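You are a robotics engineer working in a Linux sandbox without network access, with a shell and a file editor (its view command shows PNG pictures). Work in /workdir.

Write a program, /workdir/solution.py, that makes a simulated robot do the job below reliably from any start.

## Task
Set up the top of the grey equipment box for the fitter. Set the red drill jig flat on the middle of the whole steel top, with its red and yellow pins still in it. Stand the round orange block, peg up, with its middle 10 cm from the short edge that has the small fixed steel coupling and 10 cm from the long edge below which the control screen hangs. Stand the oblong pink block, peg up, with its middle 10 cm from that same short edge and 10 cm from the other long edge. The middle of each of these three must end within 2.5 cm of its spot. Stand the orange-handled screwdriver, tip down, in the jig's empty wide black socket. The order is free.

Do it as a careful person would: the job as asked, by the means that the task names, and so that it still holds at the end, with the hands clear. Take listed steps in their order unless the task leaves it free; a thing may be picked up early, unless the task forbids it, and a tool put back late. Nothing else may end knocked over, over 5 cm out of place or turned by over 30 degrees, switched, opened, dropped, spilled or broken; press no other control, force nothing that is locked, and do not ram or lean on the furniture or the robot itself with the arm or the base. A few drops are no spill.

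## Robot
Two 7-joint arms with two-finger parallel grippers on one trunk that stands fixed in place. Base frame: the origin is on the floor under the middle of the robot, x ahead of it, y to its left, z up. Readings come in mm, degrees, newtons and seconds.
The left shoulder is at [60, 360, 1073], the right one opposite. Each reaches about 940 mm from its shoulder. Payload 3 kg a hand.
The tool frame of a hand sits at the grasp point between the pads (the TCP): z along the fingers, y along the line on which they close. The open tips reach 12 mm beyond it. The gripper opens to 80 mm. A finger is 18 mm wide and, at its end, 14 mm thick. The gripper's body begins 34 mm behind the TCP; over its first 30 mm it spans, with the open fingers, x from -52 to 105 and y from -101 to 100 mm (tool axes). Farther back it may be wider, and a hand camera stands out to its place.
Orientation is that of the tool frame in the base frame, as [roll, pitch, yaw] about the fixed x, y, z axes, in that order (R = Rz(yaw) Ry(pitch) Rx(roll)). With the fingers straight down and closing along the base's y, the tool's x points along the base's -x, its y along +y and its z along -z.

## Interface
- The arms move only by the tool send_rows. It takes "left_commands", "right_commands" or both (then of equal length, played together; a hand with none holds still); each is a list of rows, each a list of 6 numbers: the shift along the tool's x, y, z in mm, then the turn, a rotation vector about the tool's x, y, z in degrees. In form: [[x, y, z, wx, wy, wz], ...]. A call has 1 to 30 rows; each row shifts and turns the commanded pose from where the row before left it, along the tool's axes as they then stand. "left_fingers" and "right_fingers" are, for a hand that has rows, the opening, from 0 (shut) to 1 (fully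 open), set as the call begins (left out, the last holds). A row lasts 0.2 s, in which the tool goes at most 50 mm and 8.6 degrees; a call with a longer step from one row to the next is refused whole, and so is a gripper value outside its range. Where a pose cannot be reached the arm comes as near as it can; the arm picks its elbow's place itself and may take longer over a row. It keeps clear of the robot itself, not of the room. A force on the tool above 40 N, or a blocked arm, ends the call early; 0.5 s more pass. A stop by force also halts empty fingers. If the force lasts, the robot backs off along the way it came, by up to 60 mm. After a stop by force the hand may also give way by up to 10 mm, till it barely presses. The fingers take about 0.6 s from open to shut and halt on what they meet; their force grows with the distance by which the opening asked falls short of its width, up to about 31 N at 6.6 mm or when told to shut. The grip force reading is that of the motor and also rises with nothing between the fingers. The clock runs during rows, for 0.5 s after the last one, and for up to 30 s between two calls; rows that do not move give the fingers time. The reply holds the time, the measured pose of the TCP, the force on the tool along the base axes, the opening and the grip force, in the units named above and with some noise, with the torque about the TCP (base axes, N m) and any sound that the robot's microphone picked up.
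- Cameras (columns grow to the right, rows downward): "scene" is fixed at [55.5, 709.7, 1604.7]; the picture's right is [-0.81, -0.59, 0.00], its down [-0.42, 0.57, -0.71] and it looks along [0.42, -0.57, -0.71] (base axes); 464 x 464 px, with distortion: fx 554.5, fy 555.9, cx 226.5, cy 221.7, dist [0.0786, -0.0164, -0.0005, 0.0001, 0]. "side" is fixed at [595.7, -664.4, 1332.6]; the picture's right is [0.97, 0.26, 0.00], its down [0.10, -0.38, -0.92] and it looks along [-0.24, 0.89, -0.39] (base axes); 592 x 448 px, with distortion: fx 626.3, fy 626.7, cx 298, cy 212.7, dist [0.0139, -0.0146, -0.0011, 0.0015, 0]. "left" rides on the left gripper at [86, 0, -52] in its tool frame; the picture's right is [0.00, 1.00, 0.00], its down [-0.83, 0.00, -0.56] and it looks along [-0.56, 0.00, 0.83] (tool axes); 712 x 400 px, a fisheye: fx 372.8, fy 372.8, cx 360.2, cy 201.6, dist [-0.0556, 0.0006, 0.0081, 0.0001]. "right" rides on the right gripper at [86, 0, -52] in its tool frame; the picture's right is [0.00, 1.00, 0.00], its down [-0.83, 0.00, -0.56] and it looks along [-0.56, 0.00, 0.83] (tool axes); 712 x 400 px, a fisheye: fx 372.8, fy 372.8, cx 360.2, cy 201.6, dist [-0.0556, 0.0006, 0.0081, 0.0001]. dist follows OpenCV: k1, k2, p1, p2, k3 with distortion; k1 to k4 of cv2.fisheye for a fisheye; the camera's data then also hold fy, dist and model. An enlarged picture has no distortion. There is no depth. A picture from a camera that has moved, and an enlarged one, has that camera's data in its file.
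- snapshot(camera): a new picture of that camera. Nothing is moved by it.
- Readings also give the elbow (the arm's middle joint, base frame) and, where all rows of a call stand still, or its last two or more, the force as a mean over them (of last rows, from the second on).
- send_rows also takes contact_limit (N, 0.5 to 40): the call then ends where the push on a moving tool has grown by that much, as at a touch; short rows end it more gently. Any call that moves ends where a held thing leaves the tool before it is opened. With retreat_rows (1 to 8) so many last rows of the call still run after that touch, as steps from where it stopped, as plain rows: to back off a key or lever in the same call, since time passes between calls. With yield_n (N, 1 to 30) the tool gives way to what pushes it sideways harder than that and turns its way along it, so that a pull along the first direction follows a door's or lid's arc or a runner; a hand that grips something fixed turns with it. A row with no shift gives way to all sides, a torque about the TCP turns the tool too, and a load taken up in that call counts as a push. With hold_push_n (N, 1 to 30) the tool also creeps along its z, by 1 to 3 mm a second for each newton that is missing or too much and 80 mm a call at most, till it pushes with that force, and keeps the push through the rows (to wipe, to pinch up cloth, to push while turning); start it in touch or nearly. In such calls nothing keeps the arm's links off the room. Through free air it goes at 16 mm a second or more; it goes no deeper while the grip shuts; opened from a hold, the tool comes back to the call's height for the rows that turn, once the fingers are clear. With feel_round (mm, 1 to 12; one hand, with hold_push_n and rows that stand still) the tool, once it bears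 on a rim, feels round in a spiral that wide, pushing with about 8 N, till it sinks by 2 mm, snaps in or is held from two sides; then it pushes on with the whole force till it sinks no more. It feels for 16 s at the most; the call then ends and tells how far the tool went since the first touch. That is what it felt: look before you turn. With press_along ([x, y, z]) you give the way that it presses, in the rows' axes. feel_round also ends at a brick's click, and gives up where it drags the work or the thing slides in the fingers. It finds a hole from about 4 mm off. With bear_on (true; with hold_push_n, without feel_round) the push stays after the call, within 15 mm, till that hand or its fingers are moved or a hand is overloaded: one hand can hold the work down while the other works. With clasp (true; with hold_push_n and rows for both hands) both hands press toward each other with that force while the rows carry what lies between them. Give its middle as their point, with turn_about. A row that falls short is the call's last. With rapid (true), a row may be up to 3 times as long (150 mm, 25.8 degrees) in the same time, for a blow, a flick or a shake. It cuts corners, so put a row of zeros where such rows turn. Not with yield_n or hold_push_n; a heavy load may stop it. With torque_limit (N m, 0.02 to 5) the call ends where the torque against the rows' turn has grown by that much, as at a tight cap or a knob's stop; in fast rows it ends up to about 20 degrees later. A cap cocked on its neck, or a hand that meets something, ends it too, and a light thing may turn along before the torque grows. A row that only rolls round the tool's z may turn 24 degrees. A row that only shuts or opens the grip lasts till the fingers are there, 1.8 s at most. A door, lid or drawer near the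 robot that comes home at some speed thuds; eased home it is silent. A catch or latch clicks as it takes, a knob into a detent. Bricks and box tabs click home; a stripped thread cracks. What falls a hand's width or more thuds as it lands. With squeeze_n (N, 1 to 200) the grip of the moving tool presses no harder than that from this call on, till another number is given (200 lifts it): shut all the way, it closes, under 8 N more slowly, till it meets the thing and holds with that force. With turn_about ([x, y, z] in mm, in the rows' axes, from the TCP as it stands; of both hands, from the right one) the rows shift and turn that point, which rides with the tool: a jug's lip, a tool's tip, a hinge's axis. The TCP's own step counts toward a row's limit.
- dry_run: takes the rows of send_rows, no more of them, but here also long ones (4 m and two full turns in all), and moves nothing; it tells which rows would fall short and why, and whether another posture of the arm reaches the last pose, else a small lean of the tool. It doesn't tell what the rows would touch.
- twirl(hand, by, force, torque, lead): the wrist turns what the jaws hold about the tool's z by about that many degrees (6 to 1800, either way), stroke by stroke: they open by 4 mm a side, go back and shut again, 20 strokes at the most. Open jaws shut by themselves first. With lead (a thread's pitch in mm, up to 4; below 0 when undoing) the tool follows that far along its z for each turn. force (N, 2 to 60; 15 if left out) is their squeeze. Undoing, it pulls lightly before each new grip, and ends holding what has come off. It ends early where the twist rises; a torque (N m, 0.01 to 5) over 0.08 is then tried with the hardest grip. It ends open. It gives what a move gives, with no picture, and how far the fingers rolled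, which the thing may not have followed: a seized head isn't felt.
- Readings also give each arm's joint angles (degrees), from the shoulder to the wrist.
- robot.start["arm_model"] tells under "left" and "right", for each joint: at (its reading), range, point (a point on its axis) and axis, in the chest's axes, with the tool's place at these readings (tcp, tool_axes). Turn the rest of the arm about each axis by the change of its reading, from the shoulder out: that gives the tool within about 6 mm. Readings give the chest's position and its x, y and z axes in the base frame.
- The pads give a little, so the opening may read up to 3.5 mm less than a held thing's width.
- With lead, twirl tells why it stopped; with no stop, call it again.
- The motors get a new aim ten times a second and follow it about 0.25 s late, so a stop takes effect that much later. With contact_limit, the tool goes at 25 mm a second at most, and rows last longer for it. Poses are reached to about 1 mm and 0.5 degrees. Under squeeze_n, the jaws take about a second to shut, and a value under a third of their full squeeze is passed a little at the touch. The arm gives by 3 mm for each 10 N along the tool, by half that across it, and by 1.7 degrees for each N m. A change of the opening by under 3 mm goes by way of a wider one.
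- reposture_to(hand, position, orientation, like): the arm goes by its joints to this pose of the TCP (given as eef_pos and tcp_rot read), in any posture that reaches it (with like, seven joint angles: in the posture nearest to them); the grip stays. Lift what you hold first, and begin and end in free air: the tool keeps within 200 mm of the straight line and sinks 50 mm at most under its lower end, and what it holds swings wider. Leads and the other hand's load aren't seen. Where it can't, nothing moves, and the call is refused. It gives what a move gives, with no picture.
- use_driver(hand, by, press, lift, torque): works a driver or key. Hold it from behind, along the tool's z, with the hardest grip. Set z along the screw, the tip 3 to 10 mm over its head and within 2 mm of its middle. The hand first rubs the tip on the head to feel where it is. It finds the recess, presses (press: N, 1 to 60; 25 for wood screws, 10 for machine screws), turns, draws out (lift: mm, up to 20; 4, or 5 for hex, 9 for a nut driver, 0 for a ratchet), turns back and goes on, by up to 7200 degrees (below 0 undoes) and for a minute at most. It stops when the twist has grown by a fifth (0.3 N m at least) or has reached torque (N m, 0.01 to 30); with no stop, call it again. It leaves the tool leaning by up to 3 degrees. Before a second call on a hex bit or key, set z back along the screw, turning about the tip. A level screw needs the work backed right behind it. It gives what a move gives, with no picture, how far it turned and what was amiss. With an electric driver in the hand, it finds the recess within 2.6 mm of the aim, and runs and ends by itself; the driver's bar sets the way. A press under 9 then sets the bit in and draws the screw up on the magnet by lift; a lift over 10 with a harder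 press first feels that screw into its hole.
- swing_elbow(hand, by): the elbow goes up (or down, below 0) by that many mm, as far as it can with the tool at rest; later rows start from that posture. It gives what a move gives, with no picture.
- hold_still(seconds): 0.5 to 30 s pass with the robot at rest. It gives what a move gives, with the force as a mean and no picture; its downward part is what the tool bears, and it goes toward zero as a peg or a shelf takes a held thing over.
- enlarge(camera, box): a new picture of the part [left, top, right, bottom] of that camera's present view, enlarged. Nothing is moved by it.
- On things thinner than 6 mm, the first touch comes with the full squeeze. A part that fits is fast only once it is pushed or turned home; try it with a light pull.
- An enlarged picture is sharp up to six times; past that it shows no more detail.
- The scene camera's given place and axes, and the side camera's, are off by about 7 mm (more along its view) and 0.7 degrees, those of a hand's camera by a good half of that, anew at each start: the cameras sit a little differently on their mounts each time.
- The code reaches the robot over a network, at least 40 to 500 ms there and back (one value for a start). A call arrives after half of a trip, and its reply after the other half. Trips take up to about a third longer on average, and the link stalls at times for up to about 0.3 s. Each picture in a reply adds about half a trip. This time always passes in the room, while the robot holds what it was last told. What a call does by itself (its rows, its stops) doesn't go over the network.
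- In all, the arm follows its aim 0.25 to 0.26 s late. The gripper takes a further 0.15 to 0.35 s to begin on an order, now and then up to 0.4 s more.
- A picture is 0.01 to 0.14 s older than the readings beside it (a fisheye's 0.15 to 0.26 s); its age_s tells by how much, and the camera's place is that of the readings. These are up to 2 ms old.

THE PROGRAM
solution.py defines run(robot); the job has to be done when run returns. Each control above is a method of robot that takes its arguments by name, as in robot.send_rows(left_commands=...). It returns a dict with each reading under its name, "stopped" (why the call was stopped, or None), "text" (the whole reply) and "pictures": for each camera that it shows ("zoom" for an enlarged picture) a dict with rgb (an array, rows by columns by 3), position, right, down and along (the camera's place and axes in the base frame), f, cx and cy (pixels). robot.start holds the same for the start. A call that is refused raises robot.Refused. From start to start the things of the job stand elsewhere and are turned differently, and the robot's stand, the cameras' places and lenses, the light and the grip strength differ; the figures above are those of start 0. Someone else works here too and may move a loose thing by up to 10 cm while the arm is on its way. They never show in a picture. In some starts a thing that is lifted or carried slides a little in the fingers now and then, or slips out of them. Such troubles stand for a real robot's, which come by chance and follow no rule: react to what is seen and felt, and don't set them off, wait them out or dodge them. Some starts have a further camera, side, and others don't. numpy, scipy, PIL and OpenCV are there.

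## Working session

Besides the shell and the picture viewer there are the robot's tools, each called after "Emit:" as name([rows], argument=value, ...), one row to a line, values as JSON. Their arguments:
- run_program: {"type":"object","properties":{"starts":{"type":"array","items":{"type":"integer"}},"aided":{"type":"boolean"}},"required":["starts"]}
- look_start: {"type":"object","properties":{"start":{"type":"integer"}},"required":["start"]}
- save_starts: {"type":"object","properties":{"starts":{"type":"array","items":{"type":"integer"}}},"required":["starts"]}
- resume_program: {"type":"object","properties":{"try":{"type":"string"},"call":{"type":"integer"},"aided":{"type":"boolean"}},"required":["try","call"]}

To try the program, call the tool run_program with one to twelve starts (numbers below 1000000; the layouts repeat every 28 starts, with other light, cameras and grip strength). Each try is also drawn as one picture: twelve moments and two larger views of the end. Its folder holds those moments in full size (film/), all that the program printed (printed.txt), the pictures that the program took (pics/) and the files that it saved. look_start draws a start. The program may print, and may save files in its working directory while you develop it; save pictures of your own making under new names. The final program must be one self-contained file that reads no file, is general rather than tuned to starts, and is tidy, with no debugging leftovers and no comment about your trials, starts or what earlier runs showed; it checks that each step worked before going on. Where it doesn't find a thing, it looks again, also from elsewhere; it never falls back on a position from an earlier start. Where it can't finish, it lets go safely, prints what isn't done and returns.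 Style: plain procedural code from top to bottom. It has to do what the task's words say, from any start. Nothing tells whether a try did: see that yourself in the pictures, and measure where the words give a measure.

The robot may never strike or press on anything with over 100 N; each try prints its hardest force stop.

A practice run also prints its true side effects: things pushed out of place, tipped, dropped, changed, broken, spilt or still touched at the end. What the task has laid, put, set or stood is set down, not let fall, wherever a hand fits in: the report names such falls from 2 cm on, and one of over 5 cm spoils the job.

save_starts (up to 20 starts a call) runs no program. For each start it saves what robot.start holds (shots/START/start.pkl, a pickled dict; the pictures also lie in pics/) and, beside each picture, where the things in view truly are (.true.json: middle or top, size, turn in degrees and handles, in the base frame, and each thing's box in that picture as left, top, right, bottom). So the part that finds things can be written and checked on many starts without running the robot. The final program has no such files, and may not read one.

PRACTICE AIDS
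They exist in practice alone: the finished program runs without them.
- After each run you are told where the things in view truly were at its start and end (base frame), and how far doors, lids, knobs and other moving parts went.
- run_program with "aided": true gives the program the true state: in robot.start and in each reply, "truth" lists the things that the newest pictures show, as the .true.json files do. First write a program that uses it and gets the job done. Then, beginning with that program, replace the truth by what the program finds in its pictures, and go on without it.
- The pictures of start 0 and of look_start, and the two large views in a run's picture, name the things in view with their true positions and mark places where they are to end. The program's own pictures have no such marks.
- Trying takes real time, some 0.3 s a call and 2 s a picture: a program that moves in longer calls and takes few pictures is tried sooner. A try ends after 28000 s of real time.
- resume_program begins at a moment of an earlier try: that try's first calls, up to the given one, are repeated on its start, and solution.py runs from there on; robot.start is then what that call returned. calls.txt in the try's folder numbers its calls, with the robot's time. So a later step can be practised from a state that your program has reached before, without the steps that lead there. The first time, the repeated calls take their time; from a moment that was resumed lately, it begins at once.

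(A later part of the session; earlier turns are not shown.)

```bash
cd /workdir; ls; ls dev data runs; wc -l dev/*.py; cat dev/base.py dev/kin.py
```

```text
data
dev
pics
runs
shots
solution.py
start0
tools_list.py
tools_rel.py
v
data:
v0.pkl
v1.pkl
v11.pkl
v17.pkl
v21.pkl
v23.pkl
v31.pkl
v6.pkl

dev:
base.py
ex1.py
ex2.py
ex3.py
find.py
kin.py
shapes.py
t_col.py
t_dims.py
t_find.py
t_over.py
t_pad.py
t_pv.py
vis.py

runs:
003_start23
004_start5
005_start5
006_start0
006_start1
006_start11
006_start17
006_start21
006_start23
006_start31
006_start6
   31 dev/base.py
   22 dev/ex1.py
   40 dev/ex2.py
   47 dev/ex3.py
  107 dev/find.py
   50 dev/kin.py
   39 dev/shapes.py
   24 dev/t_col.py
   42 dev/t_dims.py
   19 dev/t_find.py
   16 dev/t_over.py
   41 dev/t_pad.py
   18 dev/t_pv.py
  130 dev/vis.py
  626 total
import numpy as np, cv2, pickle
from scipy.spatial.transform import Rotation as Rot
S={}
def rotv(v): return Rot.from_rotvec(np.asarray(v,float),degrees=True).as_matrix()
def pose(h):
    r=S['r']; return np.array(r[h+'_eef_pos'],float), Rot.from_euler('xyz',r[h+'_tcp_rot'],degrees=True).as_matrix()
def call(name,**k):
    r=getattr(S['robot'],name)(**k)
    if 'left_eef_pos' in r: S['r']=r
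    return r
def rows_to(p,R,p1,R1,step=40,turn=7):
    w=Rot.from_matrix(R.T@R1).as_rotvec(degrees=True)
    n=max(1,int(np.ceil(max(np.linalg.norm(p1-p)/step,np.linalg.norm(w)/turn))))
    out=[];Rc=R
    for i in range(n):
        out.append([*map(float,Rc.T@(p1-p)/n),*map(float,w/n)]);Rc=Rc@rotv(w/n)
    return out
def move(h,p1,R1,step=40,turn=7,fingers=None,**k):
    p,R=pose(h); rows=rows_to(p,R,np.asarray(p1,float),R1,step,turn)
    for i in range(0,len(rows),30):
        a={h+'_commands':rows[i:i+30]}
        if fingers is not None:a[h+'_fingers']=fingers
        r=call('send_rows',**a,**k)
        if r['stopped']:break
    p,R=pose(h)
    print('move',h,np.round(p1),'err',np.round(p-p1,1),round(np.degrees(Rot.from_matrix(R.T@R1).magnitude()),2),r['stopped'],r[h+'_joint angles'],r[h+'_ft_force'],r[h+'_torque'],r[h+'_width'],r['clock'],list(r.get('pictures',{})))
    return r
DOWN=np.diag([-1.,1,-1])
def down(yaw=0,tilt=0): return rotv([0,0,yaw])@rotv([0,-tilt,0])@DOWN
def things(r):
    return {t['name']:t for t in r['truth']} if isinstance(r['truth'],list) else r['truth']
import numpy as np
from scipy.spatial.transform import Rotation

def turn(vector):
    return Rotation.from_rotvec(np.asarray(vector, float), degrees=True).as_matrix()

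def tool_axes(heading, tilt):
    return turn([0, 0, heading]) @ turn([0, -tilt, 0]) @ np.diag([-1.0, 1.0, -1.0])

def read_arm(start, hand):
    model = start["arm_model"][hand]
    chest, axes = np.array(start["chest position"], float), np.array(start["chest axes"], float)
    axis = np.array(model["axis"], float) @ axes
    axis /= np.linalg.norm(axis, axis=1, keepdims=True)
    return {"at": np.array(model["at"], float), "range": np.array(model["range"], float), "axis": axis,
            "cross": np.cross(np.eye(3), axis[:, None, :]),
            "point": chest + np.array(model["point"], float) @ axes,
            "tcp": chest + np.array(model["tcp"], float) @ axes,
            "tool": (np.array(model["tool_axes"], float) @ axes).T}

def forward(arm, joints):
    angle = np.radians(joints - arm["at"])
    rot, shift = np.tile(np.eye(3), (len(joints), 1, 1)), np.zeros((len(joints), 3))
    points, axes = [], []
    for i in range(7):
        points.append(rot @ arm["point"][i] + shift)
        axes.append(rot @ arm["axis"][i])
        k, a = arm["cross"][i], angle[:, i, None, None]
        rot = rot @ (np.eye(3) + np.sin(a) * k + (1 - np.cos(a)) * (k @ k))
        shift = points[-1] - rot @ arm["point"][i]
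    return rot @ arm["tcp"] + shift, rot @ arm["tool"], np.stack(points, 1), np.stack(axes, 1)

REST = np.array([0.0, 0.0, 0.0, 100.0, 0.0, 75.0, -45.0])
def inverse(arm, places, rots, seeds, steps=40):
    low, high = arm["range"][:, 0] + 2, arm["range"][:, 1] - 2
    low[3] = 30
    q = np.array(np.broadcast_to(seeds, (len(places), 7)), float)
    for step in range(steps + 1):
        tcp, tool, points, axes = forward(arm, q)
        error = np.hstack([(places - tcp) / 300, Rotation.from_matrix(rots @ tool.transpose(0, 2, 1)).as_rotvec()])
        if step == steps:
            break
        jac = np.concatenate([np.cross(axes, tcp[:, None] - points) / 300, axes], 2).transpose(0, 2, 1)
        pinv = jac.transpose(0, 2, 1) @ np.linalg.inv(jac @ jac.transpose(0, 2, 1) + 1e-3 * np.eye(6))
        wish = (REST - q) * [0.05, 0.02, 0.2, 0, 0.03, 0, 0] + 0.5 * (np.clip(q, low + 25, high - 25) - q)
        wish = np.radians(wish) * (step < steps - 5)
        change = np.degrees(wish + (pinv @ (error - (jac @ wish[..., None])[..., 0])[..., None])[..., 0])
        q = np.clip(q + change / np.maximum(1, np.abs(change).max(1, keepdims=True) / 20), low, high)
    room = np.minimum(q - low, high - q).min(1)
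    return q, np.where(np.abs(error).max(1) < 0.003, room, -1.0)
```

```bash
cd /workdir; cat dev/shapes.py dev/vis.py
```

```text
import cv2
import numpy as np
from scipy.spatial import ConvexHull
from scipy.spatial.transform import Rotation

def turn(vector):
    return Rotation.from_rotvec(np.asarray(vector, float), degrees=True).as_matrix()

def outline(width, length, corner, count=6):
    angle = np.radians(np.linspace(0, 90, count + 1))
    quarter = np.c_[width / 2 - corner + corner * np.cos(angle), length / 2 - corner + corner * np.sin(angle)]
    return np.vstack([quarter, quarter[::-1] * [-1, 1], -quarter, quarter[::-1] * [1, -1]])

def prism(width, length, corner, low, high, bevel=0.0, x=0.0, y=0.0):
    levels = [(low, 0), (high - bevel, 0), (high - 0.3 * bevel, 0.3 * bevel), (high, bevel)] if bevel else [(low, 0), (high, 0)]
    rings = [outline(width - 2 * inset, length - 2 * inset, corner - inset) for _, inset in levels]
    return np.vstack([np.c_[ring + [x, y], np.full(len(ring), z)] for ring, (z, _) in zip(rings, levels)])

def post(diameter, low, high, bevel=0.0, x=0.0, y=0.0):
    return prism(diameter, diameter, diameter / 2, low, high, bevel, x, y)

def rod(diameter, start, end, sides=16):
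    angle = np.arange(sides) * 2 * np.pi / sides
    return np.vstack([np.c_[np.cos(angle) * diameter / 2, np.full(sides, y), np.sin(angle) * diameter / 2] for y in (start, end)])

def solid(corners, cue=None):
    return {"corners": corners, "planes": np.unique(ConvexHull(corners).equations.round(4), axis=0), "cue": cue}

WARM, DARK = np.array([1.0, -0.3, -0.7]), np.array([-1.0, 0.0, 0.0])
D0=dict(jw=149,jl=199.5,jr=12.4,jh=12.3,jb=1.5,sd=36.7,sh=42.5,sy=65,bd=26.6,bh=38.5,by=65,rd=76.3,rh=60.2,rb=2,ow=70,ol=114.2,oh=60.2,orr=12,ob=2,hd=29.8,h0=-74.4,h1=24.0,cd=21,c0=-84.4,kd=18,k1=50,td=6.8,t1=84.6)
def corners(D):
    g=type('o',(),D)
    return {"jig":[(prism(g.jw,g.jl,g.jr,0,g.jh,g.jb),WARM),(post(g.sd,g.jh,g.sh,0.5,0,g.sy),DARK),(post(g.bd,g.jh,g.bh,0.5),DARK),(post(g.bd,g.jh,g.bh,0.5,0,-g.by),DARK),
                   (post(25,42,76),None),(post(27,42,91,0,0,-65),None)],
            "round":[(post(g.rd,0,g.rh,g.rb),WARM),(post(44,59,83),None)],
            "oblong":[(prism(g.ol,g.ow,g.orr,0,g.oh,g.ob),WARM),(post(16,59,83,0,40),None),(post(16,59,83,0,-40),None)],
            "driver":[(rod(g.hd,g.h0,g.h1,6),WARM),(rod(g.cd,g.c0,g.h0),DARK),(rod(g.kd,g.h1,g.k1),None),(rod(g.td,g.k1,g.t1),DARK)],
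            "packs":[(prism(232,117,12,0,53,3),None)]}
SHAPES={n:[solid(c,q) for c,q in v] for n,v in corners(D0).items()}
def make_view(camera, picture):
    view = {key: value for key, value in picture.items() if key != "rgb"}
    view["camera"] = camera
    view["image"] = np.asarray(picture["rgb"], np.float32)
    view["axes"] = np.column_stack([picture["right"], picture["down"], picture["along"]])
    return view

def camera_pose(world, view):
    shift, twist = np.split(world["mount"][view["camera"]], 2)
    return view["position"] + view["axes"] @ shift, view["axes"] @ turn(np.degrees(twist))

def project(world, view, points):
    origin, axes = camera_pose(world, view)
    local = (points - origin) @ axes
    flat = local[..., :2] / np.maximum(local[..., 2:], 1e-3)
    radius = np.maximum(np.linalg.norm(flat, axis=-1, keepdims=True), 1e-9)
    dist, usable = view.get("dist"), radius < 3.0
    if dist is not None and view.get("model") == "fisheye":
        angle = np.arctan(radius)
        flat = flat * angle * np.polyval([*dist[3::-1], 1], angle ** 2) / radius
    elif dist is not None:
        usable = radius < 1.1
        flat = flat * np.polyval([dist[4], dist[1], dist[0], 1], radius ** 2) + 2 * flat * (flat @ [dist[3], dist[2]])[..., None] + radius ** 2 * [dist[3], dist[2]]
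    return np.where(usable, flat * [view["f"], view.get("fy", view["f"])] + [view["cx"], view["cy"]], -1e4)

def sample(image, pixels):
    return cv2.remap(image, pixels.astype(np.float32), None, cv2.INTER_LINEAR, borderMode=cv2.BORDER_REPLICATE)

def in_frame(view, pixels, border=3):
    return ((pixels > border) & (pixels < np.array(view["image"].shape[1::-1]) - 1 - border)).all(-1)

def hidden(origin, points, blockers):
    covered = np.zeros(len(points), bool)
    for part, (place, rot), grow in blockers:
        start, ray = (origin - place) @ rot, (points - origin) @ rot
        height = part["planes"][:, :3] @ start + part["planes"][:, 3] - grow
        slope = ray @ part["planes"][:, :3].T + 1e-9
        cross = -height / slope
        enter, leave = np.where(slope < 0, cross, 0).max(1), np.where(slope > 0, cross, 1).min(1)
        covered |= enter < leave
    return covered

def silhouette(world, view, part, pose, spacing=4.0):
    origin, axes = camera_pose(world, view)
    corners = part["corners"] @ pose[1].T + pose[0]
    local = (corners - origin) @ axes
    if local[:, 2].min() < 15:
        return None
    flat = (local[:, :2] / local[:, 2:]).astype(np.float32)
    order = cv2.convexHull(flat, returnPoints=False)[:, 0]
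    order = np.append(order, order[0])
    run = np.r_[0, np.cumsum(np.linalg.norm(np.diff(corners[order], axis=0), axis=1))]
    count = int(np.clip(run[-1] * view["f"] / np.linalg.norm(local.mean(0)) / spacing, 8, 200))
    at = (np.arange(count) + 0.5) * run[-1] / count
    side = np.searchsorted(run, at) - 1
    first, second = corners[order[side]], corners[order[side + 1]]
    t = ((at - run[side]) / np.diff(run)[side])
    points = first + (second - first) * t[:, None]
    outward = np.cross(second - first, points - origin)
    outward *= np.sign(((points - corners.mean(0)) * outward).sum(1, keepdims=True)) / np.linalg.norm(outward, axis=1, keepdims=True)
    return points, outward, (second - first) / np.linalg.norm(second - first, axis=1, keepdims=True), (order[side], order[side + 1], t)

def find_edges(world, view, name, reach):
    """Silhouette points of a thing and how far out (mm) the picture shows its edge."""
    origin = camera_pose(world, view)[0]
    pose, found = world["poses"][name], []
    for index, part in enumerate(SHAPES[name]):
        edge = silhouette(world, view, part, pose) if part["cue"] is not None else None
        if edge is None:
            continue
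        points, outward, along, ids = edge
        pixels = project(world, view, points)
        tangent = project(world, view, points + 0.1 * along) - pixels
        normal = tangent[:, ::-1] * [1, -1] / np.maximum(np.linalg.norm(tangent, axis=1, keepdims=True), 1e-9)
        scale = ((project(world, view, points + 0.1 * outward) - pixels) * normal).sum(1) * 10
        normal, scale = normal * np.sign(scale)[:, None], np.maximum(np.abs(scale), 1e-6)
        others = [(other, world["poses"][n], 0) for n in world["poses"] for other in SHAPES[n] if other is not part]
        keep = in_frame(view, pixels, 5) & (points[:, 2] > world["height"] + LOWCUT)
        keep[keep] = ~hidden(origin, points[keep] + outward[keep], others + view.get("blockers", []))
        if not keep.any():
            continue
        points, outward, pixels, normal, scale = (a[keep] for a in (points, outward, pixels, normal, scale))
        half = int(np.clip(reach * np.median(scale), 3, 40) * 2)
        steps = np.arange(-half - 4, half + 5) * 0.5
        profile = sample(view["image"], pixels[:, None] + steps[:, None] * normal[:, None]) @ part["cue"]
        drop = sum(profile[:, 3 - k:-3 - k] - profile[:, 3 + k:len(steps) - 3 + k] for k in (1, 2, 3)) / 3
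        peaks = drop[:, 1:-1] * (drop[:, 1:-1] >= np.maximum(drop[:, :-2], drop[:, 2:]))
        best = 1 + np.argmax(peaks * (1 - 0.3 * (steps[4:-4] / steps[-5]) ** 2), 1)
        before, peak, after = (drop[np.arange(len(best)), best + k] for k in (-1, 0, 1))
        offset = steps[3:-3][best] + 0.25 * np.clip((after - before) / np.maximum(2 * peak - before - after, 1e-6), -2, 2)
        weight = np.clip((peak - 8) / 25, 0, 1) * (peak >= np.maximum(before, after))
        found.append(np.c_[points, outward, offset / scale, scale, weight, np.full(len(points),index), ids[0][keep],ids[1][keep],ids[2][keep]])
    return np.vstack(found) if found else np.zeros((0, 13))

LOWCUT=3
MOUNT_ERROR = {"left": (4, 0.007), "right": (4, 0.007), "scene": (8, 0.012), "side": (8, 0.012)}
def fit(world, views, names, reaches=(8, 5, 3, 2, 1.5), cameras=(), loose=(), level=False, log=None):
    for reach in reaches:
        edges = [(view, name, find_edges(world, view, name, reach)) for view in views for name in names]
        size = 6 * (len(names) + len(cameras)) + 1
        rows, errors, scales, weights = [], [], [], []
        for view, name, edge in edges:
            points, outward = edge[:, :3], edge[:, 3:6]
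            row = np.zeros((len(edge), size))
            at = 6 * names.index(name)
            row[:, at:at + 6] = np.c_[outward, np.cross(points - world["poses"][name][0], outward)]
            if name not in loose:
                row[:, -1] = outward[:, 2] * level
                row[:, at + 2:at + 5] = 0
            if view["camera"] in cameras:
                at = 6 * (len(names) + cameras.index(view["camera"]))
                origin, axes = camera_pose(world, view)
                row[:, at:at + 6] = -np.c_[outward @ axes, np.cross(points - origin, outward) @ axes]
            rows.append(row), errors.append(edge[:, 6]), weights.append(edge[:, 8]), scales.append(edge[:, 7])
        rows, errors, weights, scales = np.vstack(rows), *(np.concatenate(a) for a in (errors, weights, scales))
        stiffness = np.r_[np.tile([0.01, 0.01, 0.01, 30, 30, 30], len(names)), *[np.repeat(MOUNT_ERROR[c], 3) ** -2.0 * 5 for c in cameras], 0.01]
        pull = stiffness * -np.r_[np.zeros(6 * len(names)), *[world["mount"][c] for c in cameras], 0]
        noise = np.hypot(0.25, 0.5 / scales)
        step = np.zeros(size)
        for soft in (1.0, 0.5, 0.25, 0.12, 0.12):
            weight = weights / noise ** 2 / (1 + ((errors - rows @ step) / np.maximum(1.5 * noise, soft * reach)) ** 2) ** 2
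            step = np.linalg.solve(rows.T @ (rows * weight[:, None]) + np.diag(stiffness), rows.T @ (weight * errors) + pull)
        world["height"] += step[-1]
        for name, change in zip(names, step[:-1].reshape(-1, 6)):
            place, rot = world["poses"][name]
            world["poses"][name] = (place + change[:3] + [0, 0, step[-1] * (name not in loose)], turn(np.degrees(change[3:])) @ rot)
        for camera, change in zip(cameras, step[:-1].reshape(-1, 6)[len(names):]):
            world["mount"][camera] = world["mount"][camera] + change
    if log is not None: log.append(edges)
    return {name: np.concatenate([(e[:, 8] > 0.2) & (np.abs(e[:, 6]) < 1.2 + 1 / e[:, 7]) for _, n, e in edges if n == name]) for name in names}
```

```bash
cd /workdir; cat dev/find.py dev/ex3.py dev/t_find.py dev/t_pad.py; cat tools_rel.py
```

```text
COLOURS = {"jig": (0.58, 0.18, 0.11, 0.10), "round": (0.47, 0.13, 0.35, 0.10),
           "oblong": (0.35, 0.13, 0.28, 0.10), "driver": (0.62, 0.22, 0.34, 0.10)}
FACES = {"jig": (149, 199, 12, 12), "oblong": (114, 70, 12, 60), "round": (76, 76, 38, 60),
         "driver": (98, 26, 2, 18), "packs": (229, 114, 12, 53)}
FACES["driver"]=(26,98,2,18)
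TOP = (450, 688, 40)
CELL = 4.0

def likeness(view, name):
    if name not in view:
        image = view["image"]
        level = image.mean(2)
        grey = image[(level > 60) & (level < 220) & (np.ptp(image, axis=2) < 0.3 * level)]
        red, green, blue = np.moveaxis(cv2.blur(image, (2, 2)) / np.median(grey / grey.mean(1, keepdims=True), 0), 2, 0)
        warmth, hue = (red - blue) / (red + 15), (green - blue) / np.maximum(red - blue, 1)
        for thing, (usual_warmth, warmth_spread, usual_hue, hue_spread) in COLOURS.items():
            view[thing] = np.exp(-0.5 * ((warmth - usual_warmth) / warmth_spread) ** 2 - 0.5 * ((hue - usual_hue) / hue_spread) ** 2) * (warmth > 0.12)
        view["packs"] = np.clip(-warmth / 0.06, 0, 1) * np.clip((level - 140) / 30, 0, 1)
        for thing in FACES: view[thing]=view[thing].astype(np.float32)
    return view[name]

def ground_grid(middle, half, z, cell=CELL):
    line = np.arange(-half, half + 1, cell)
    return np.stack(np.broadcast_arrays(middle[0] + line[:, None], middle[1] + line[None, :], z), -1)

def stamp(points, half):
    mask = np.zeros((2 * half + 1, 2 * half + 1), np.uint8)
    cv2.fillConvexPoly(mask, ((points[:, ::-1] / CELL + half) * 16).astype(np.int32), 255, cv2.LINE_AA, 4)
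    return mask.astype(np.float32) / 255

def search_thing(world, views, name, middle, half):
    width, length, corner, z = FACES[name]
    grid = ground_grid(middle, half, world["height"] + z)
    total, seen = np.zeros(grid.shape[:2], np.float32), np.zeros(grid.shape[:2], np.float32)
    for view in views:
        pixels = project(world, view, grid)
        inside = in_frame(view, pixels)
        total += sample(likeness(view, name), pixels) * inside
        seen += inside
    evidence = total / (seen + 0.3)
    for other, (place, rot) in world["poses"].items():
        if other != name and other in FACES and other != "driver" and name != "jig" and not (name=="driver" and other=="jig"):
            local = np.abs((grid - place) @ rot)
            evidence[(local[..., 0] < FACES[other][0] / 2) & (local[..., 1] < FACES[other][1] / 2)] = 0
    best, size = (-1, None), int(np.hypot(width, length) / 2 / CELL) + 6
    for yaw in range(0, 1 if name == "round" else 180, 5):
        rot = turn([0, 0, yaw])
        face = stamp(outline(width, length, corner) @ rot[:2, :2].T, size)
        ring = stamp(outline(width + 30, length + 30, corner + 15) @ rot[:2, :2].T, size) - face
        score = cv2.filter2D(evidence, -1, face / face.sum() - 0.7 * ring / ring.sum(), borderType=cv2.BORDER_CONSTANT)
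        at = np.unravel_index(score.argmax(), score.shape)
        if score[at] > best[0]:
            best = (score[at], (np.r_[grid[at][:2], world["height"]], rot))
    return best

def edge_field(world, views, grid, blur):
    total, seen = np.zeros(grid.shape[:2], np.complex64), np.zeros(grid.shape[:2], np.float32)
    for view in views:
        pixels = project(world, view, grid)
        grey = np.log(cv2.GaussianBlur(sample(cv2.GaussianBlur(view["image"].mean(2), (0, 0), 0.7), pixels), (0, 0), blur) + 30)
        slope = cv2.Sobel(grey, -1, 0, 1) + 1j * cv2.Sobel(grey, -1, 1, 0)
        inside = cv2.erode(in_frame(view, pixels).astype(np.uint8), np.ones((5, 5)))
        total += inside * slope ** 2 / (np.abs(slope) ** 2 + 0.2 ** 2)
        seen += inside
    return total / (seen + 1)

def rim_points():
    ring = outline(*TOP)
    ring = np.vstack([ring, ring[:1]]) @ [1, 1j]
    run = np.r_[0, np.cumsum(np.abs(np.diff(ring)))]
    points = np.interp(np.linspace(0, run[-1], 560, endpoint=False), run, ring)
    along = np.roll(points, -1) - np.roll(points, 1)
    return points, -(along / np.abs(along)) ** 2

def search_top(world, views):
    places = np.array([world["poses"][name][0] for name in world["poses"] if name in FACES])
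    middle = places.mean(0)
    grid = ground_grid(middle, 720, world["height"])
    field = edge_field(world, views, grid, 0.8)
    rim, across = rim_points()
    best, size = (-1,), int(np.abs(rim).max() / CELL) + 2
    for yaw in np.radians(np.arange(0, 180, 2)):
        spin = np.exp(1j * yaw)
        kernel = np.zeros((2 * size + 1, 2 * size + 1), np.complex64)
        kernel[np.round((rim * spin).real / CELL).astype(int) + size, np.round((rim * spin).imag / CELL).astype(int) + size] = across * spin ** 2
        kernel /= np.count_nonzero(kernel)
        score = sum(cv2.filter2D(part(field).copy(), -1, part(kernel).copy(), borderType=cv2.BORDER_CONSTANT) for part in (np.real, np.imag))
        for place in places:
            local = ((place - grid)[..., :2] @ [1, 1j]) / spin
            score[(np.abs(local.real) > TOP[0] / 2) | (np.abs(local.imag) > TOP[1] / 2)] = -1
        at = np.unravel_index(score.argmax(), score.shape)
        if score[at] > best[0]:
            best = (score[at], grid[at][:2] @ [1, 1j], yaw)
    _, centre, yaw = best
    grid = ground_grid([centre.real, centre.imag], 450, world["height"], 1.5)
    field = edge_field(world, views, grid, 1.0)
    shifts = (np.arange(-8, 8.1)[:, None] + 1j * np.arange(-8, 8.1)).ravel()
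    best = (-1,)
    for spin in np.exp(1j * (yaw + np.radians(np.arange(-2, 2.1, 0.2)))):
        cells = (shifts[:, None] + rim * spin + 450 + 450j) / 1.5
        match = (field[np.round(cells.real).astype(int), np.round(cells.imag).astype(int)] * np.conj(across * spin ** 2)).real
        at = match.mean(1).argmax()
        if match[at].mean() > best[0]:
            best = (match[at].mean(), centre + shifts[at], np.angle(spin, deg=True), match[at])
    _, centre, yaw, match = best
    sides = [match[side].mean() for side in (rim.real > TOP[0] / 2 - 1, rim.real < 1 - TOP[0] / 2, rim.imag > TOP[1] / 2 - 1, rim.imag < 1 - TOP[1] / 2)]
    return (np.array([centre.real, centre.imag, world["height"]]), turn([0, 0, yaw])), sides
def seeds_for(arm,P,Rs):
    sh=arm['point'][0];az=np.degrees(np.arctan2(P[:,1]-sh[1],P[:,0]-sh[0]))
    sg=np.sign(arm['axis'][0][2])
    head=np.degrees(np.arctan2(-Rs[:,0,1],Rs[:,1,1]))
    q=np.tile(REST,(len(P),1));q[:,0]=sg*az
    j7=-sg*(head-az);q[:,6]=(j7+225)%360-225
    return q
def run(robot):
    import time
    S['robot']=robot;S['r']=robot.start
    arms={h:read_arm(robot.start,h) for h in('left','right')}
    T={t['name']:t for t in robot.start['truth']}
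    pics=[]
    def shot(h):
        call('hold_still',seconds=0.5)
        r=call('snapshot',camera=h); pics.append(dict(cam=h,pic=r['pictures'][h],read={k:v for k,v in r.items() if k not in('pictures','text')}));return r
    def goto(h,p,R,q):
        try:
            r=call('reposture_to',hand=h,position=[float(v) for v in p],orientation=[float(v) for v in Rot.from_matrix(R).as_euler('xyz',degrees=True)],like=[float(v) for v in q])
        except robot.Refused as e:
            print('refused',h,p,q,e);return False
        pp,RR=pose(h);f=forward(arms[h],np.array([r[h+'_joint angles']]))
        print(h,np.round(p),np.round(pp-p,1),np.round(q),np.round(np.array(r[h+'_joint angles'])-q),'fk',np.round(f[0][0]-pp,1),r['clock'],r['stopped']);return True
    def park(h):
        s=1 if h=='left' else -1
        P=np.array([[340.,s*540,1250]]);Rs=tool_axes(s*20,0)[None]
        q,m=inverse(arms[h],P,Rs,seeds_for(arms[h],P,Rs));goto(h,P[0],Rs[0],q[0])
    for c in robot.start['pictures']: pics.append(dict(cam=c,pic=robot.start['pictures'][c],read={k:v for k,v in robot.start.items() if k not in('pictures','text')}))
    park('left');park('right')
    shot('scene')
    if 'side' in robot.start['pictures']:shot('side')
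    b=T['equipment box top'];c=np.array(b['top'])+turn([0,0,b['yaw']])@[0,50,0]
    jig=np.array(T['drill jig']['centre'])
    for h in('left','right'):
        arm=arms[h];sh=arm['point'][0];s=1 if h=='left' else -1
        for tgt,dist,dh,tl in[(c+[0,s*120,0],480,None,-25),(jig,280,-80,-15),(jig,260,0,15),(jig,280,80,-15)]:
            az=np.degrees(np.arctan2(*(tgt-sh)[1::-1]))
            want=0 if dh is None else az+dh
            C=[(hd,t,d) for hd in np.arange(-90,91,15) for t in range(-30,31,10) for d in(1,1.25,1.5)]
            Rs=np.array([tool_axes(want+a,t) for a,t,d in C])
            P=np.array([tgt-R@(np.array([86,0,-52])+d*dist*np.array([-np.sin(.45),0,np.cos(.45)])) for R,(a,t,d) in zip(Rs,C)])
            t0=time.time();q,m=inverse(arm,P,Rs,seeds_for(arm,P,Rs))
            cost=np.array([abs(a)+abs(t-tl)*1.0+(d-1)*80 for a,t,d in C])+1e3*((m<8)|(P[:,2]<1030)|(P[:,0]<280)|(s*P[:,1]<-250))
            i=np.argmin(cost);print('  view',C[i],cost[i],round(time.time()-t0,2))
            if cost[i]<1e3 and goto(h,P[i],Rs[i],q[i]): shot(h)
        park(h)
    pickle.dump(pics,open('views.pkl','wb'))
exec(open('dev/t_col.py').read().rsplit("\nif __name__",1)[0]);exec(open('dev/find.py').read())
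def yaw(R):return np.degrees(np.arctan2(R[1,0],R[0,0]))
def go(s,views,W,true,cal=False):
    W['poses']={};o=f'{s} ';t0=time.time()
    for n in FACES:
        mid=[600,100] if n=='jig' else W['poses']['jig'][0]
        sc,(p,R)=search_thing(W,views,n,mid,700 if n=='jig' else 600)
        W['poses'][n]=(p,R);t=true[n][0]+(true[n][1]@[0,-25,0] if n=='driver' else 0)
        o+=f"{n} {sc:.2f} {np.linalg.norm((p-t)[:2]):.0f} {(yaw(R)-yaw(true[n][1])+90)%180-90:.0f} | "
    if cal:
        W['poses']=dict(true);fit(W,views,['jig','round','oblong','driver'],(10,6,3,2,1.5),['left','right','scene','side'],level=True)
    t1=time.time();(p,R),sides=search_top(W,views)
    t=true['jig'][0]+true['jig'][1]@[-110,-50,0]
    print(o,'top',(p-t)[:2].round(),round((yaw(R)+90)%180-90,1),np.array(sides),round(t1-t0,1),round(time.time()-t1,1))
if __name__=='__main__':
  for s in (0,1,6,11,17,21,23,31):
    views,W,true=load(s);go(s,views[4:],W,true,True)
  for s in range(0,40):
    views,W,true=loadstart(s);go(s,[v for v in views if v['camera']!='side'],W,true)
exec(open("dev/t_over.py").read().rsplit("\nif __name__",1)[0])
def pad(P,side):
    hw,zf,zb,r,th,y0=P
    a=np.radians(np.linspace(0,90,5));q=np.c_[hw-r+r*np.cos(a),zf-r+r*np.sin(a)]
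    ring=np.vstack([q,q*[-1,1],[[hw,zb],[-hw,zb]]])
    return np.vstack([np.c_[ring[:,0],np.full(len(ring),side*y),ring[:,1]] for y in(y0,y0+th)])
names=['jig','round','oblong','driver'];data=[]
for s in (0,1,6,11,17,21,23,31):
    views,W,true=load(s)
    fit(W,views[4:],names,(10,6,3,2,1.5,1.5),['left','right','scene','side'])
    st=pickle.load(open(f'shots/{s}/start.pkl','rb'))
    for h in('left','right'):
        p=st['pictures'][h];A=np.c_[p['right'],p['down'],p['along']];R=Rotation.from_euler('xyz',st[h+'_tcp_rot'],degrees=True).as_matrix()
        rel=(A.T@(st[h+'_eef_pos']-p['position']),A.T@R)
        data.append((s,h,W,[v for v in views if v['camera']==h],rel))
P=np.array([8.8,9.5,-8.5,4,9.5,40.]);shift={}
for it,reach in enumerate((5,3,2,1,1,1,1)):
    rows=[];er=[];ww=[]
    for k,(s,h,W,vs,rel) in enumerate(data):
        sh=shift.setdefault(k,np.zeros(3))
        for v in vs:
            SHAPES['pads']=[solid(pad(P,sd),-np.ones(3)/3) for sd in(1,-1)]
            R=v['axes']@rel[1];W2=dict(W,poses={'pads':(v['position']+v['axes']@rel[0]+R@sh,R)})
            e=find_edges(W2,v,'pads',8 if it==0 else reach);row=np.zeros((len(e),6+3*len(data)))
            for j in range(6):
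                for pi,sd in enumerate((1,-1)):
                    m=e[:,9]==pi;d=(pad(P+.1*np.eye(6)[j],sd)-pad(P,sd))*10
                    row[m,j]=(((d[e[m,10].astype(int)]*(1-e[m,12:13])+d[e[m,11].astype(int)]*e[m,12:13])@R.T)*e[m,3:6]).sum(1)
            row[:,6+3*k:9+3*k]=e[:,3:6]@R
            rows.append(row);er.append(e[:,6]);ww.append(e[:,8])
            if k==4 and v is vs[2]:keep=(W2,v,[(v,'pads',e)])
    A=np.vstack(rows);er=np.concatenate(er);ww=np.concatenate(ww);st=np.zeros(A.shape[1])
    K=np.r_[[1]*5,1e4,[5]*(3*len(data))];x0=np.r_[np.zeros(6),np.concatenate([shift[k] for k in shift])]
    for so in(1,.5,.25,.12,.12):
        w=ww*10/(1+((er-A@st)/max(.25,so*reach))**2)**2
        st=np.linalg.solve(A.T@(A*w[:,None])+np.diag(K),A.T@(w*er)-K*x0)
    P+=st[:6]
    for k in shift:shift[k]=shift[k]+st[6+3*k:9+3*k]
    print(P,np.median(np.abs(er)))
S=np.array(list(shift.values()));print(S.T,S.mean(0),S.std(0))
im=overlay(*keep,4,3);cv2.imwrite('v/a.png',np.hstack([im[1150:,550:1100],im[1150:,1800:2350]])[...,::-1])
import json,glob,pickle,os,numpy as np
def truth(i):
    T={}
    for f in glob.glob(f'shots/{i}/pics/*.true.json'):
        for t in json.load(open(f))['things']:
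            T[t['name']+(str(t.get('foot_top_z',[0])[0]) if 'kit' in t['name'] else '')]=t
    return T
if __name__=='__main__':
  for i in range(40):
    T=truth(i)
    b=T['equipment box top'];a=np.radians(b['yaw']);R=np.array([[np.cos(a),np.sin(a)],[-np.sin(a),np.cos(a)]])
    s=pickle.load(open(f'shots/{i}/start.pkl','rb'))
    o=f"{i} {b['top']} {b['yaw']} "
    for n in ['drill jig','round locating nest','oblong locating nest','torque driver','coupling dust cap']:
        if n in T: o+=' %s %d'%(np.round(R@(np.array(T[n]['centre'][:2])-b['top'][:2])).astype(int),(T[n]['yaw']-b['yaw']+180)%360-180)
    print(o, s['pictures']['scene']['position'].round(), round(s['pictures']['scene']['f']), s['pictures']['right']['f'],s['pictures']['left']['f'])
```

```bash
cd /workdir; cat dev/t_dims.py dev/t_col.py dev/t_over.py; cat dev/ex2.py; ls runs/006_start0 start0/pics; cat shots/0/pics/*scene*.true.json | head -c 3500
```

```text
import pickle,sys,time
exec(open('dev/shapes.py').read());exec(open('dev/vis.py').read())
np.set_printoptions(precision=2,suppress=True,linewidth=160)
NM={'drill jig':'jig','round locating nest':'round','oblong locating nest':'oblong','torque driver':'driver','sealed kit pack':'packs'}
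def load(s):
    P=pickle.load(open(f'data/v{s}.pkl','rb'))
    views=[make_view(p['cam'],p['pic']) for p in P]
    poses={}
    for t in P[0]['read']['truth']:
        if t['name'] in NM:
            n=NM[t['name']];poses[n]=(np.array([*t['centre'][:2],879. if n=='driver' else 866.]),turn([0,0,t['yaw']]))
    return views,dict(height=866.,poses=dict(poses),mount={c:np.zeros(6) for c in MOUNT_ERROR}),poses
if __name__=='__main__':
  D=dict(D0)
  data=[load(s) for s in (0,1,6,11,17,21,23,31)]
  for it in range(5):
    SHAPES.update({n:[solid(c,q) for c,q in v] for n,v in corners(D).items()})
    base=corners(D);keys=[k for k in D if k not in('kd','k1','jb','rb','ob')];dc={k:corners({**D,k:D[k]+0.1}) for k in keys}
    H=np.eye(len(keys))*1.0;g=np.zeros(len(keys))
    for views,W,true in data:
        names=['jig','round','oblong','driver'];log=[];t0=time.time()
        cams=['left','right','scene','side']
        ok=fit(W,views[4:],names,(10,6,3,2,1.5) if it==0 else (2,1.5),cams,level=False,log=log)
        if it in(0,4):print({n:(W['poses'][n][0]-true[n][0])[:2] for n in names},{n:round(o.mean(),2) for n,o in ok.items()},round(time.time()-t0,1));print('   ',W['mount']['left']*[1,1,1,57,57,57],W['mount']['right']*[1,1,1,57,57,57])
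        rows=[];er=[];ww=[]
        for view,name,e in log[0]:
            if not len(e):continue
            row=np.zeros((len(e),len(keys)+48));R=W['poses'][name][1]
            for j,k in enumerate(keys):
                for pi in np.unique(e[:,9]).astype(int):
                    m=e[:,9]==pi;d=(dc[k][name][pi][0]-base[name][pi][0])*10
                    dd=d[e[m,10].astype(int)]*(1-e[m,12:13])+d[e[m,11].astype(int)]*e[m,12:13]
                    row[m,j]=((dd@R.T)*e[m,3:6]).sum(1)
            at=len(keys)+6*names.index(name);row[:,at:at+2]=e[:,3:5];row[:,at+5]=np.cross(e[:,:3]-W['poses'][name][0],e[:,3:6])[:,2]
            o,ax=camera_pose(W,view);at=len(keys)+24+6*cams.index(view['camera']);row[:,at:at+6]=-np.c_[e[:,3:6]@ax,np.cross(e[:,:3]-o,e[:,3:6])@ax]
            nz=np.hypot(.25,.5/e[:,7]);rows.append(row);er.append(e[:,6]);ww.append(e[:,8]/nz**2/(1+(e[:,6]/1.5/nz)**2)**2)
        A=np.vstack(rows);er=np.concatenate(er);ww=np.concatenate(ww)
        M=A.T@(A*ww[:,None])+np.eye(A.shape[1])*.01;b=A.T@(ww*er);k=len(keys)
        X=np.linalg.solve(M[k:,k:],np.c_[M[k:,:k],b[k:]]);H+=M[:k,:k]-M[:k,k:]@X[:,:k];g+=b[:k]-M[:k,k:]@X[:,k]
    d=np.linalg.solve(H,g)*1.4
    for k,x in zip(keys,d):D[k]+=x
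    print({k:round(float(v),2) for k,v in D.items()})
exec(open('dev/t_dims.py').read().rsplit("\nif __name__",1)[0])
import sys;sys.path.insert(0,'.')
from tools_rel import truth
def loadstart(s):
    st=pickle.load(open(f'shots/{s}/start.pkl','rb'));poses={}
    for t in truth(s).values():
        if t['name'] in NM:
            n=NM[t['name']];poses[n]=(np.array([*t['centre'][:2],879. if n=='driver' else 866.]),turn([0,0,t['yaw']]))
    return [make_view(c,p) for c,p in st['pictures'].items()],dict(height=866.,poses=dict(poses),mount={c:np.zeros(6) for c in MOUNT_ERROR}),poses
if __name__=='__main__':
  pts={'jig':[[x,y,12] for x in(-50,-40,40) for y in(-70,-30,0,30,70)],'round':[[x,y,60] for x in(-15,0,15) for y in(-15,0,15)],'oblong':[[x,y,60] for x in(-25,0,20) for y in(-15,0,15)],'driver':[[0,y,5] for y in range(-60,15,10)],'packs':[[x,y,53] for x in(-90,-70,70,90) for y in(-35,0,35)]}
  out={n:[] for n in list(pts)+['table']}
  for s in range(40):
    views,W,true=loadstart(s)
    for v in views:
        im=v['image'];px=im[::4,::4].reshape(-1,3);m=px.mean(1);g=px[(m>60)&(m<220)&(np.ptp(px,axis=1)<.3*m)];wb=np.median(g/g.mean(1,keepdims=True),0)
        for n in out:
            p,R=true['jig' if n=='table' else n];X=np.array(pts.get(n,[[-140,y,0] for y in range(-250,50,20)]),float)@R.T+p
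            uv=project(W,v,X)
            if in_frame(v,uv,10).all():
                c=np.median(sample(im,uv[None])[0],0)/wb
                out[n].append([(c[0]-c[2])/(c[0]+15),(c[1]-c[2])/max(c[0]-c[2],1),c.mean(),*wb])
  for n,o in out.items():
    o=np.array(o);print(n,len(o));print(np.percentile(o,[1,5,25,50,75,95,99],axis=0).T[:3 if n!='table' else 6])
exec(open('dev/t_dims.py').read().split("if __name__")[0])
def overlay(W,view,edges,k=2,gain=5):
    im=cv2.resize(view['image'].astype(np.uint8),None,fx=k,fy=k,interpolation=cv2.INTER_CUBIC)
    for v,n,e in edges:
        if v is not view:continue
        a=(project(W,v,e[:,:3])+.5)*k-.5;b=(project(W,v,e[:,:3]+e[:,3:6]*e[:,6:7]*gain)+.5)*k-.5
        for p,q,w in zip(a,b,e[:,8]):
            if w>.2:cv2.line(im,tuple((p*16).astype(int)),tuple((q*16).astype(int)),(0,255,0),1,cv2.LINE_AA,4)
            else:cv2.circle(im,tuple(p.astype(int)),1,(0,0,255),-1)
    return im
if __name__=='__main__':
    views,W,true=load(int(sys.argv[1]));log=[]
    fit(W,views[4:],['jig','round','oblong','driver'],(10,6,3,2,1.5,1.5,1.5),['left','right','scene','side'],level=True,log=log)
    print(W['height'])
    ims=[overlay(W,views[i],log[0],1.5,8) for i in map(int,sys.argv[2:])]
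    cv2.imwrite('v/a.png',np.vstack([np.hstack(ims[:2]),np.hstack(ims[2:])])[...,::-1])
def proj(pic,P):
    d=np.asarray(P,float)-pic['position'];x,y,z=d@pic['right'],d@pic['down'],d@pic['along']
    return np.array([pic['cx']+pic['f']*x/z,pic['cy']+pic['f']*y/z])
def run(robot):
    S['robot']=robot;S['r']=robot.start
    pics=[]
    side=robot.start['pictures']['side'];print(side['position'],side['along'])
    def zoom(h,P,half):
        c=proj(side,P);k=half*side['f']/np.linalg.norm(P-side['position'])
        r=call('enlarge',camera='side',box=[int(c[0]-k),int(c[1]-k),int(c[0]+k),int(c[1]+k)]); pics.append((r['pictures']['zoom'],pose(h)))
    def go(h,p,R,**k):
        move(h,p,R,**k); return move(h,p,R,step=10)
    move('right',[450,-400,1200],down())
    P=np.array([600.,200,1080])
    a=P-side['position'];a/=np.linalg.norm(a)
    yaw=np.degrees(np.arctan2(a[1],a[0]));el=np.degrees(np.arcsin(a[2]));print(yaw,el)
    # tool y along the view
    Rv=rotv([0,0,yaw+90])@rotv([el*-1,0,0])@DOWN
    go('left',P,Rv);zoom('left',P-60*Rv[:,2],130)
    Rv2=Rv@rotv([0,0,-90])
    go('left',P,Rv2);zoom('left',P-60*Rv[:,2],130)
    def weigh(name):
        r=call('hold_still',seconds=1.0);print(name,r['left_ft_force'],r['left_torque'],r['left_width'],r['left_gripper_force'])
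        for t in r['truth']:
            if name in t['name']:print('   ',t)
    def cycle(name,p,R,op=1.0):
        p=np.array(p,float)
        move('left',p+[0,0,120],R,fingers=op);go('left',p+[0,0,45],R);weigh('none')
        move('left',p,R,step=8,contact_limit=6);weigh('none')
        r=call('send_rows',left_commands=[[0]*6],left_fingers=0.0);weigh(name)
        move('left',p+[0,0,25],R,step=8);weigh(name);zoom('left',p+[0,0,30],130)
        move('left',p+[0,0,-2],R,step=5,contact_limit=8);weigh(name)
        r=call('send_rows',left_commands=[[0]*6],left_fingers=op)
        move('left',p+[0,0,140],R)
    move('left',[600,200,1100],down())
    cycle('round',[444,360,918],down())
    cycle('oblong',[783,365,918],down())
    cycle('jig',[728,140,911],down(-90),0.6)
    cycle('driver',[468,50,881],down(-90),0.7)
    pickle.dump(pics,open('ex2.pkl','wb'))
runs/006_start0:
calls.txt
film
film.png
pics
printed.txt
solution.py
views.pkl

start0/pics:
000_left.json
000_left.png
000_right.json
000_right.png
000_scene.json
000_scene.png
000_side.json
000_side.png
{"time_s": 0.0, "things": [{"name": "drill jig", "centre": [369.0, 110.0, 887.0], "size": [148.0, 198.0, 42.0], "yaw": 180.0, "tilt": 0, "foot_top_z": [866.0, 908.0], "box": [223, 199, 348, 302]}, {"name": "equipment box top", "top": [479.0, 210.0, 866.0], "size": [380.0, 400.0], "yaw": -180.0}, {"name": "round locating nest", "centre": [653.0, -110.0, 907.0], "size": [77.0, 77.0, 83.0], "yaw": 180.0, "tilt": 0, "foot_top_z": [866.0, 949.0], "box": [215, 100, 250, 145]}, {"name": "oblong locating nest", "centre": [314.0, -115.0, 907.0], "size": [115.0, 70.0, 83.0], "yaw": -179.0, "tilt": 0, "foot_top_z": [866.0, 949.0], "box": [339, 153, 411, 213]}, {"name": "torque driver", "centre": [629.0, 160.0, 879.0], "size": [30.0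, 170.0, 26.0], "yaw": 180.0, "tilt": 0, "foot_top_z": [866.0, 892.0], "box": [125, 176, 189, 229]}, {"name": "jig's bush socket", "top": [369.0, 45.0, 867.0], "size": [23.0, 23.0], "yaw": 180.0}, {"name": "coupling dust cap", "centre": [483.0, 465.0, 909.0], "size": [23.0, 22.0, 17.0], "yaw": -180.0, "tilt": 0, "foot_top_z": [900.0, 917.0], "box": [85, 327, 103, 347]}, {"name": "sealed kit pack", "centre": [488.0, -105.0, 906.0], "size": [229.0, 114.0, 26.0], "yaw": -179.0, "tilt": 0, "foot_top_z": [892.0, 919.0], "box": [236, 113, 358, 187]}, {"name": "sealed kit pack", "centre": [490.0, -105.0, 879.0], "size": [229.0, 114.0, 26.0], "yaw": -180.0, "tilt": 0, "foot_top_z": [866.0, 892.0], "box": [235, 145, 342, 197]}, {"name": "yellow locating pin", "centre": [369.0, 110.0, 911.0], "size": [22.0, 21.0, 59.0], "yaw": 180.0, "tilt": 0, "foot_top_z": [882.0, 941.0], "box": [283, 215, 296, 237]}, {"name": "red locating pin", "centre": [369.0, 175.0, 919.0], "size": [22.0, 21.0, 74.0], "yaw": 180.0, "tilt": 0, "foot_top_z": [882.0, 956.0], "box": [262, 231, 276, 258]}]}
```

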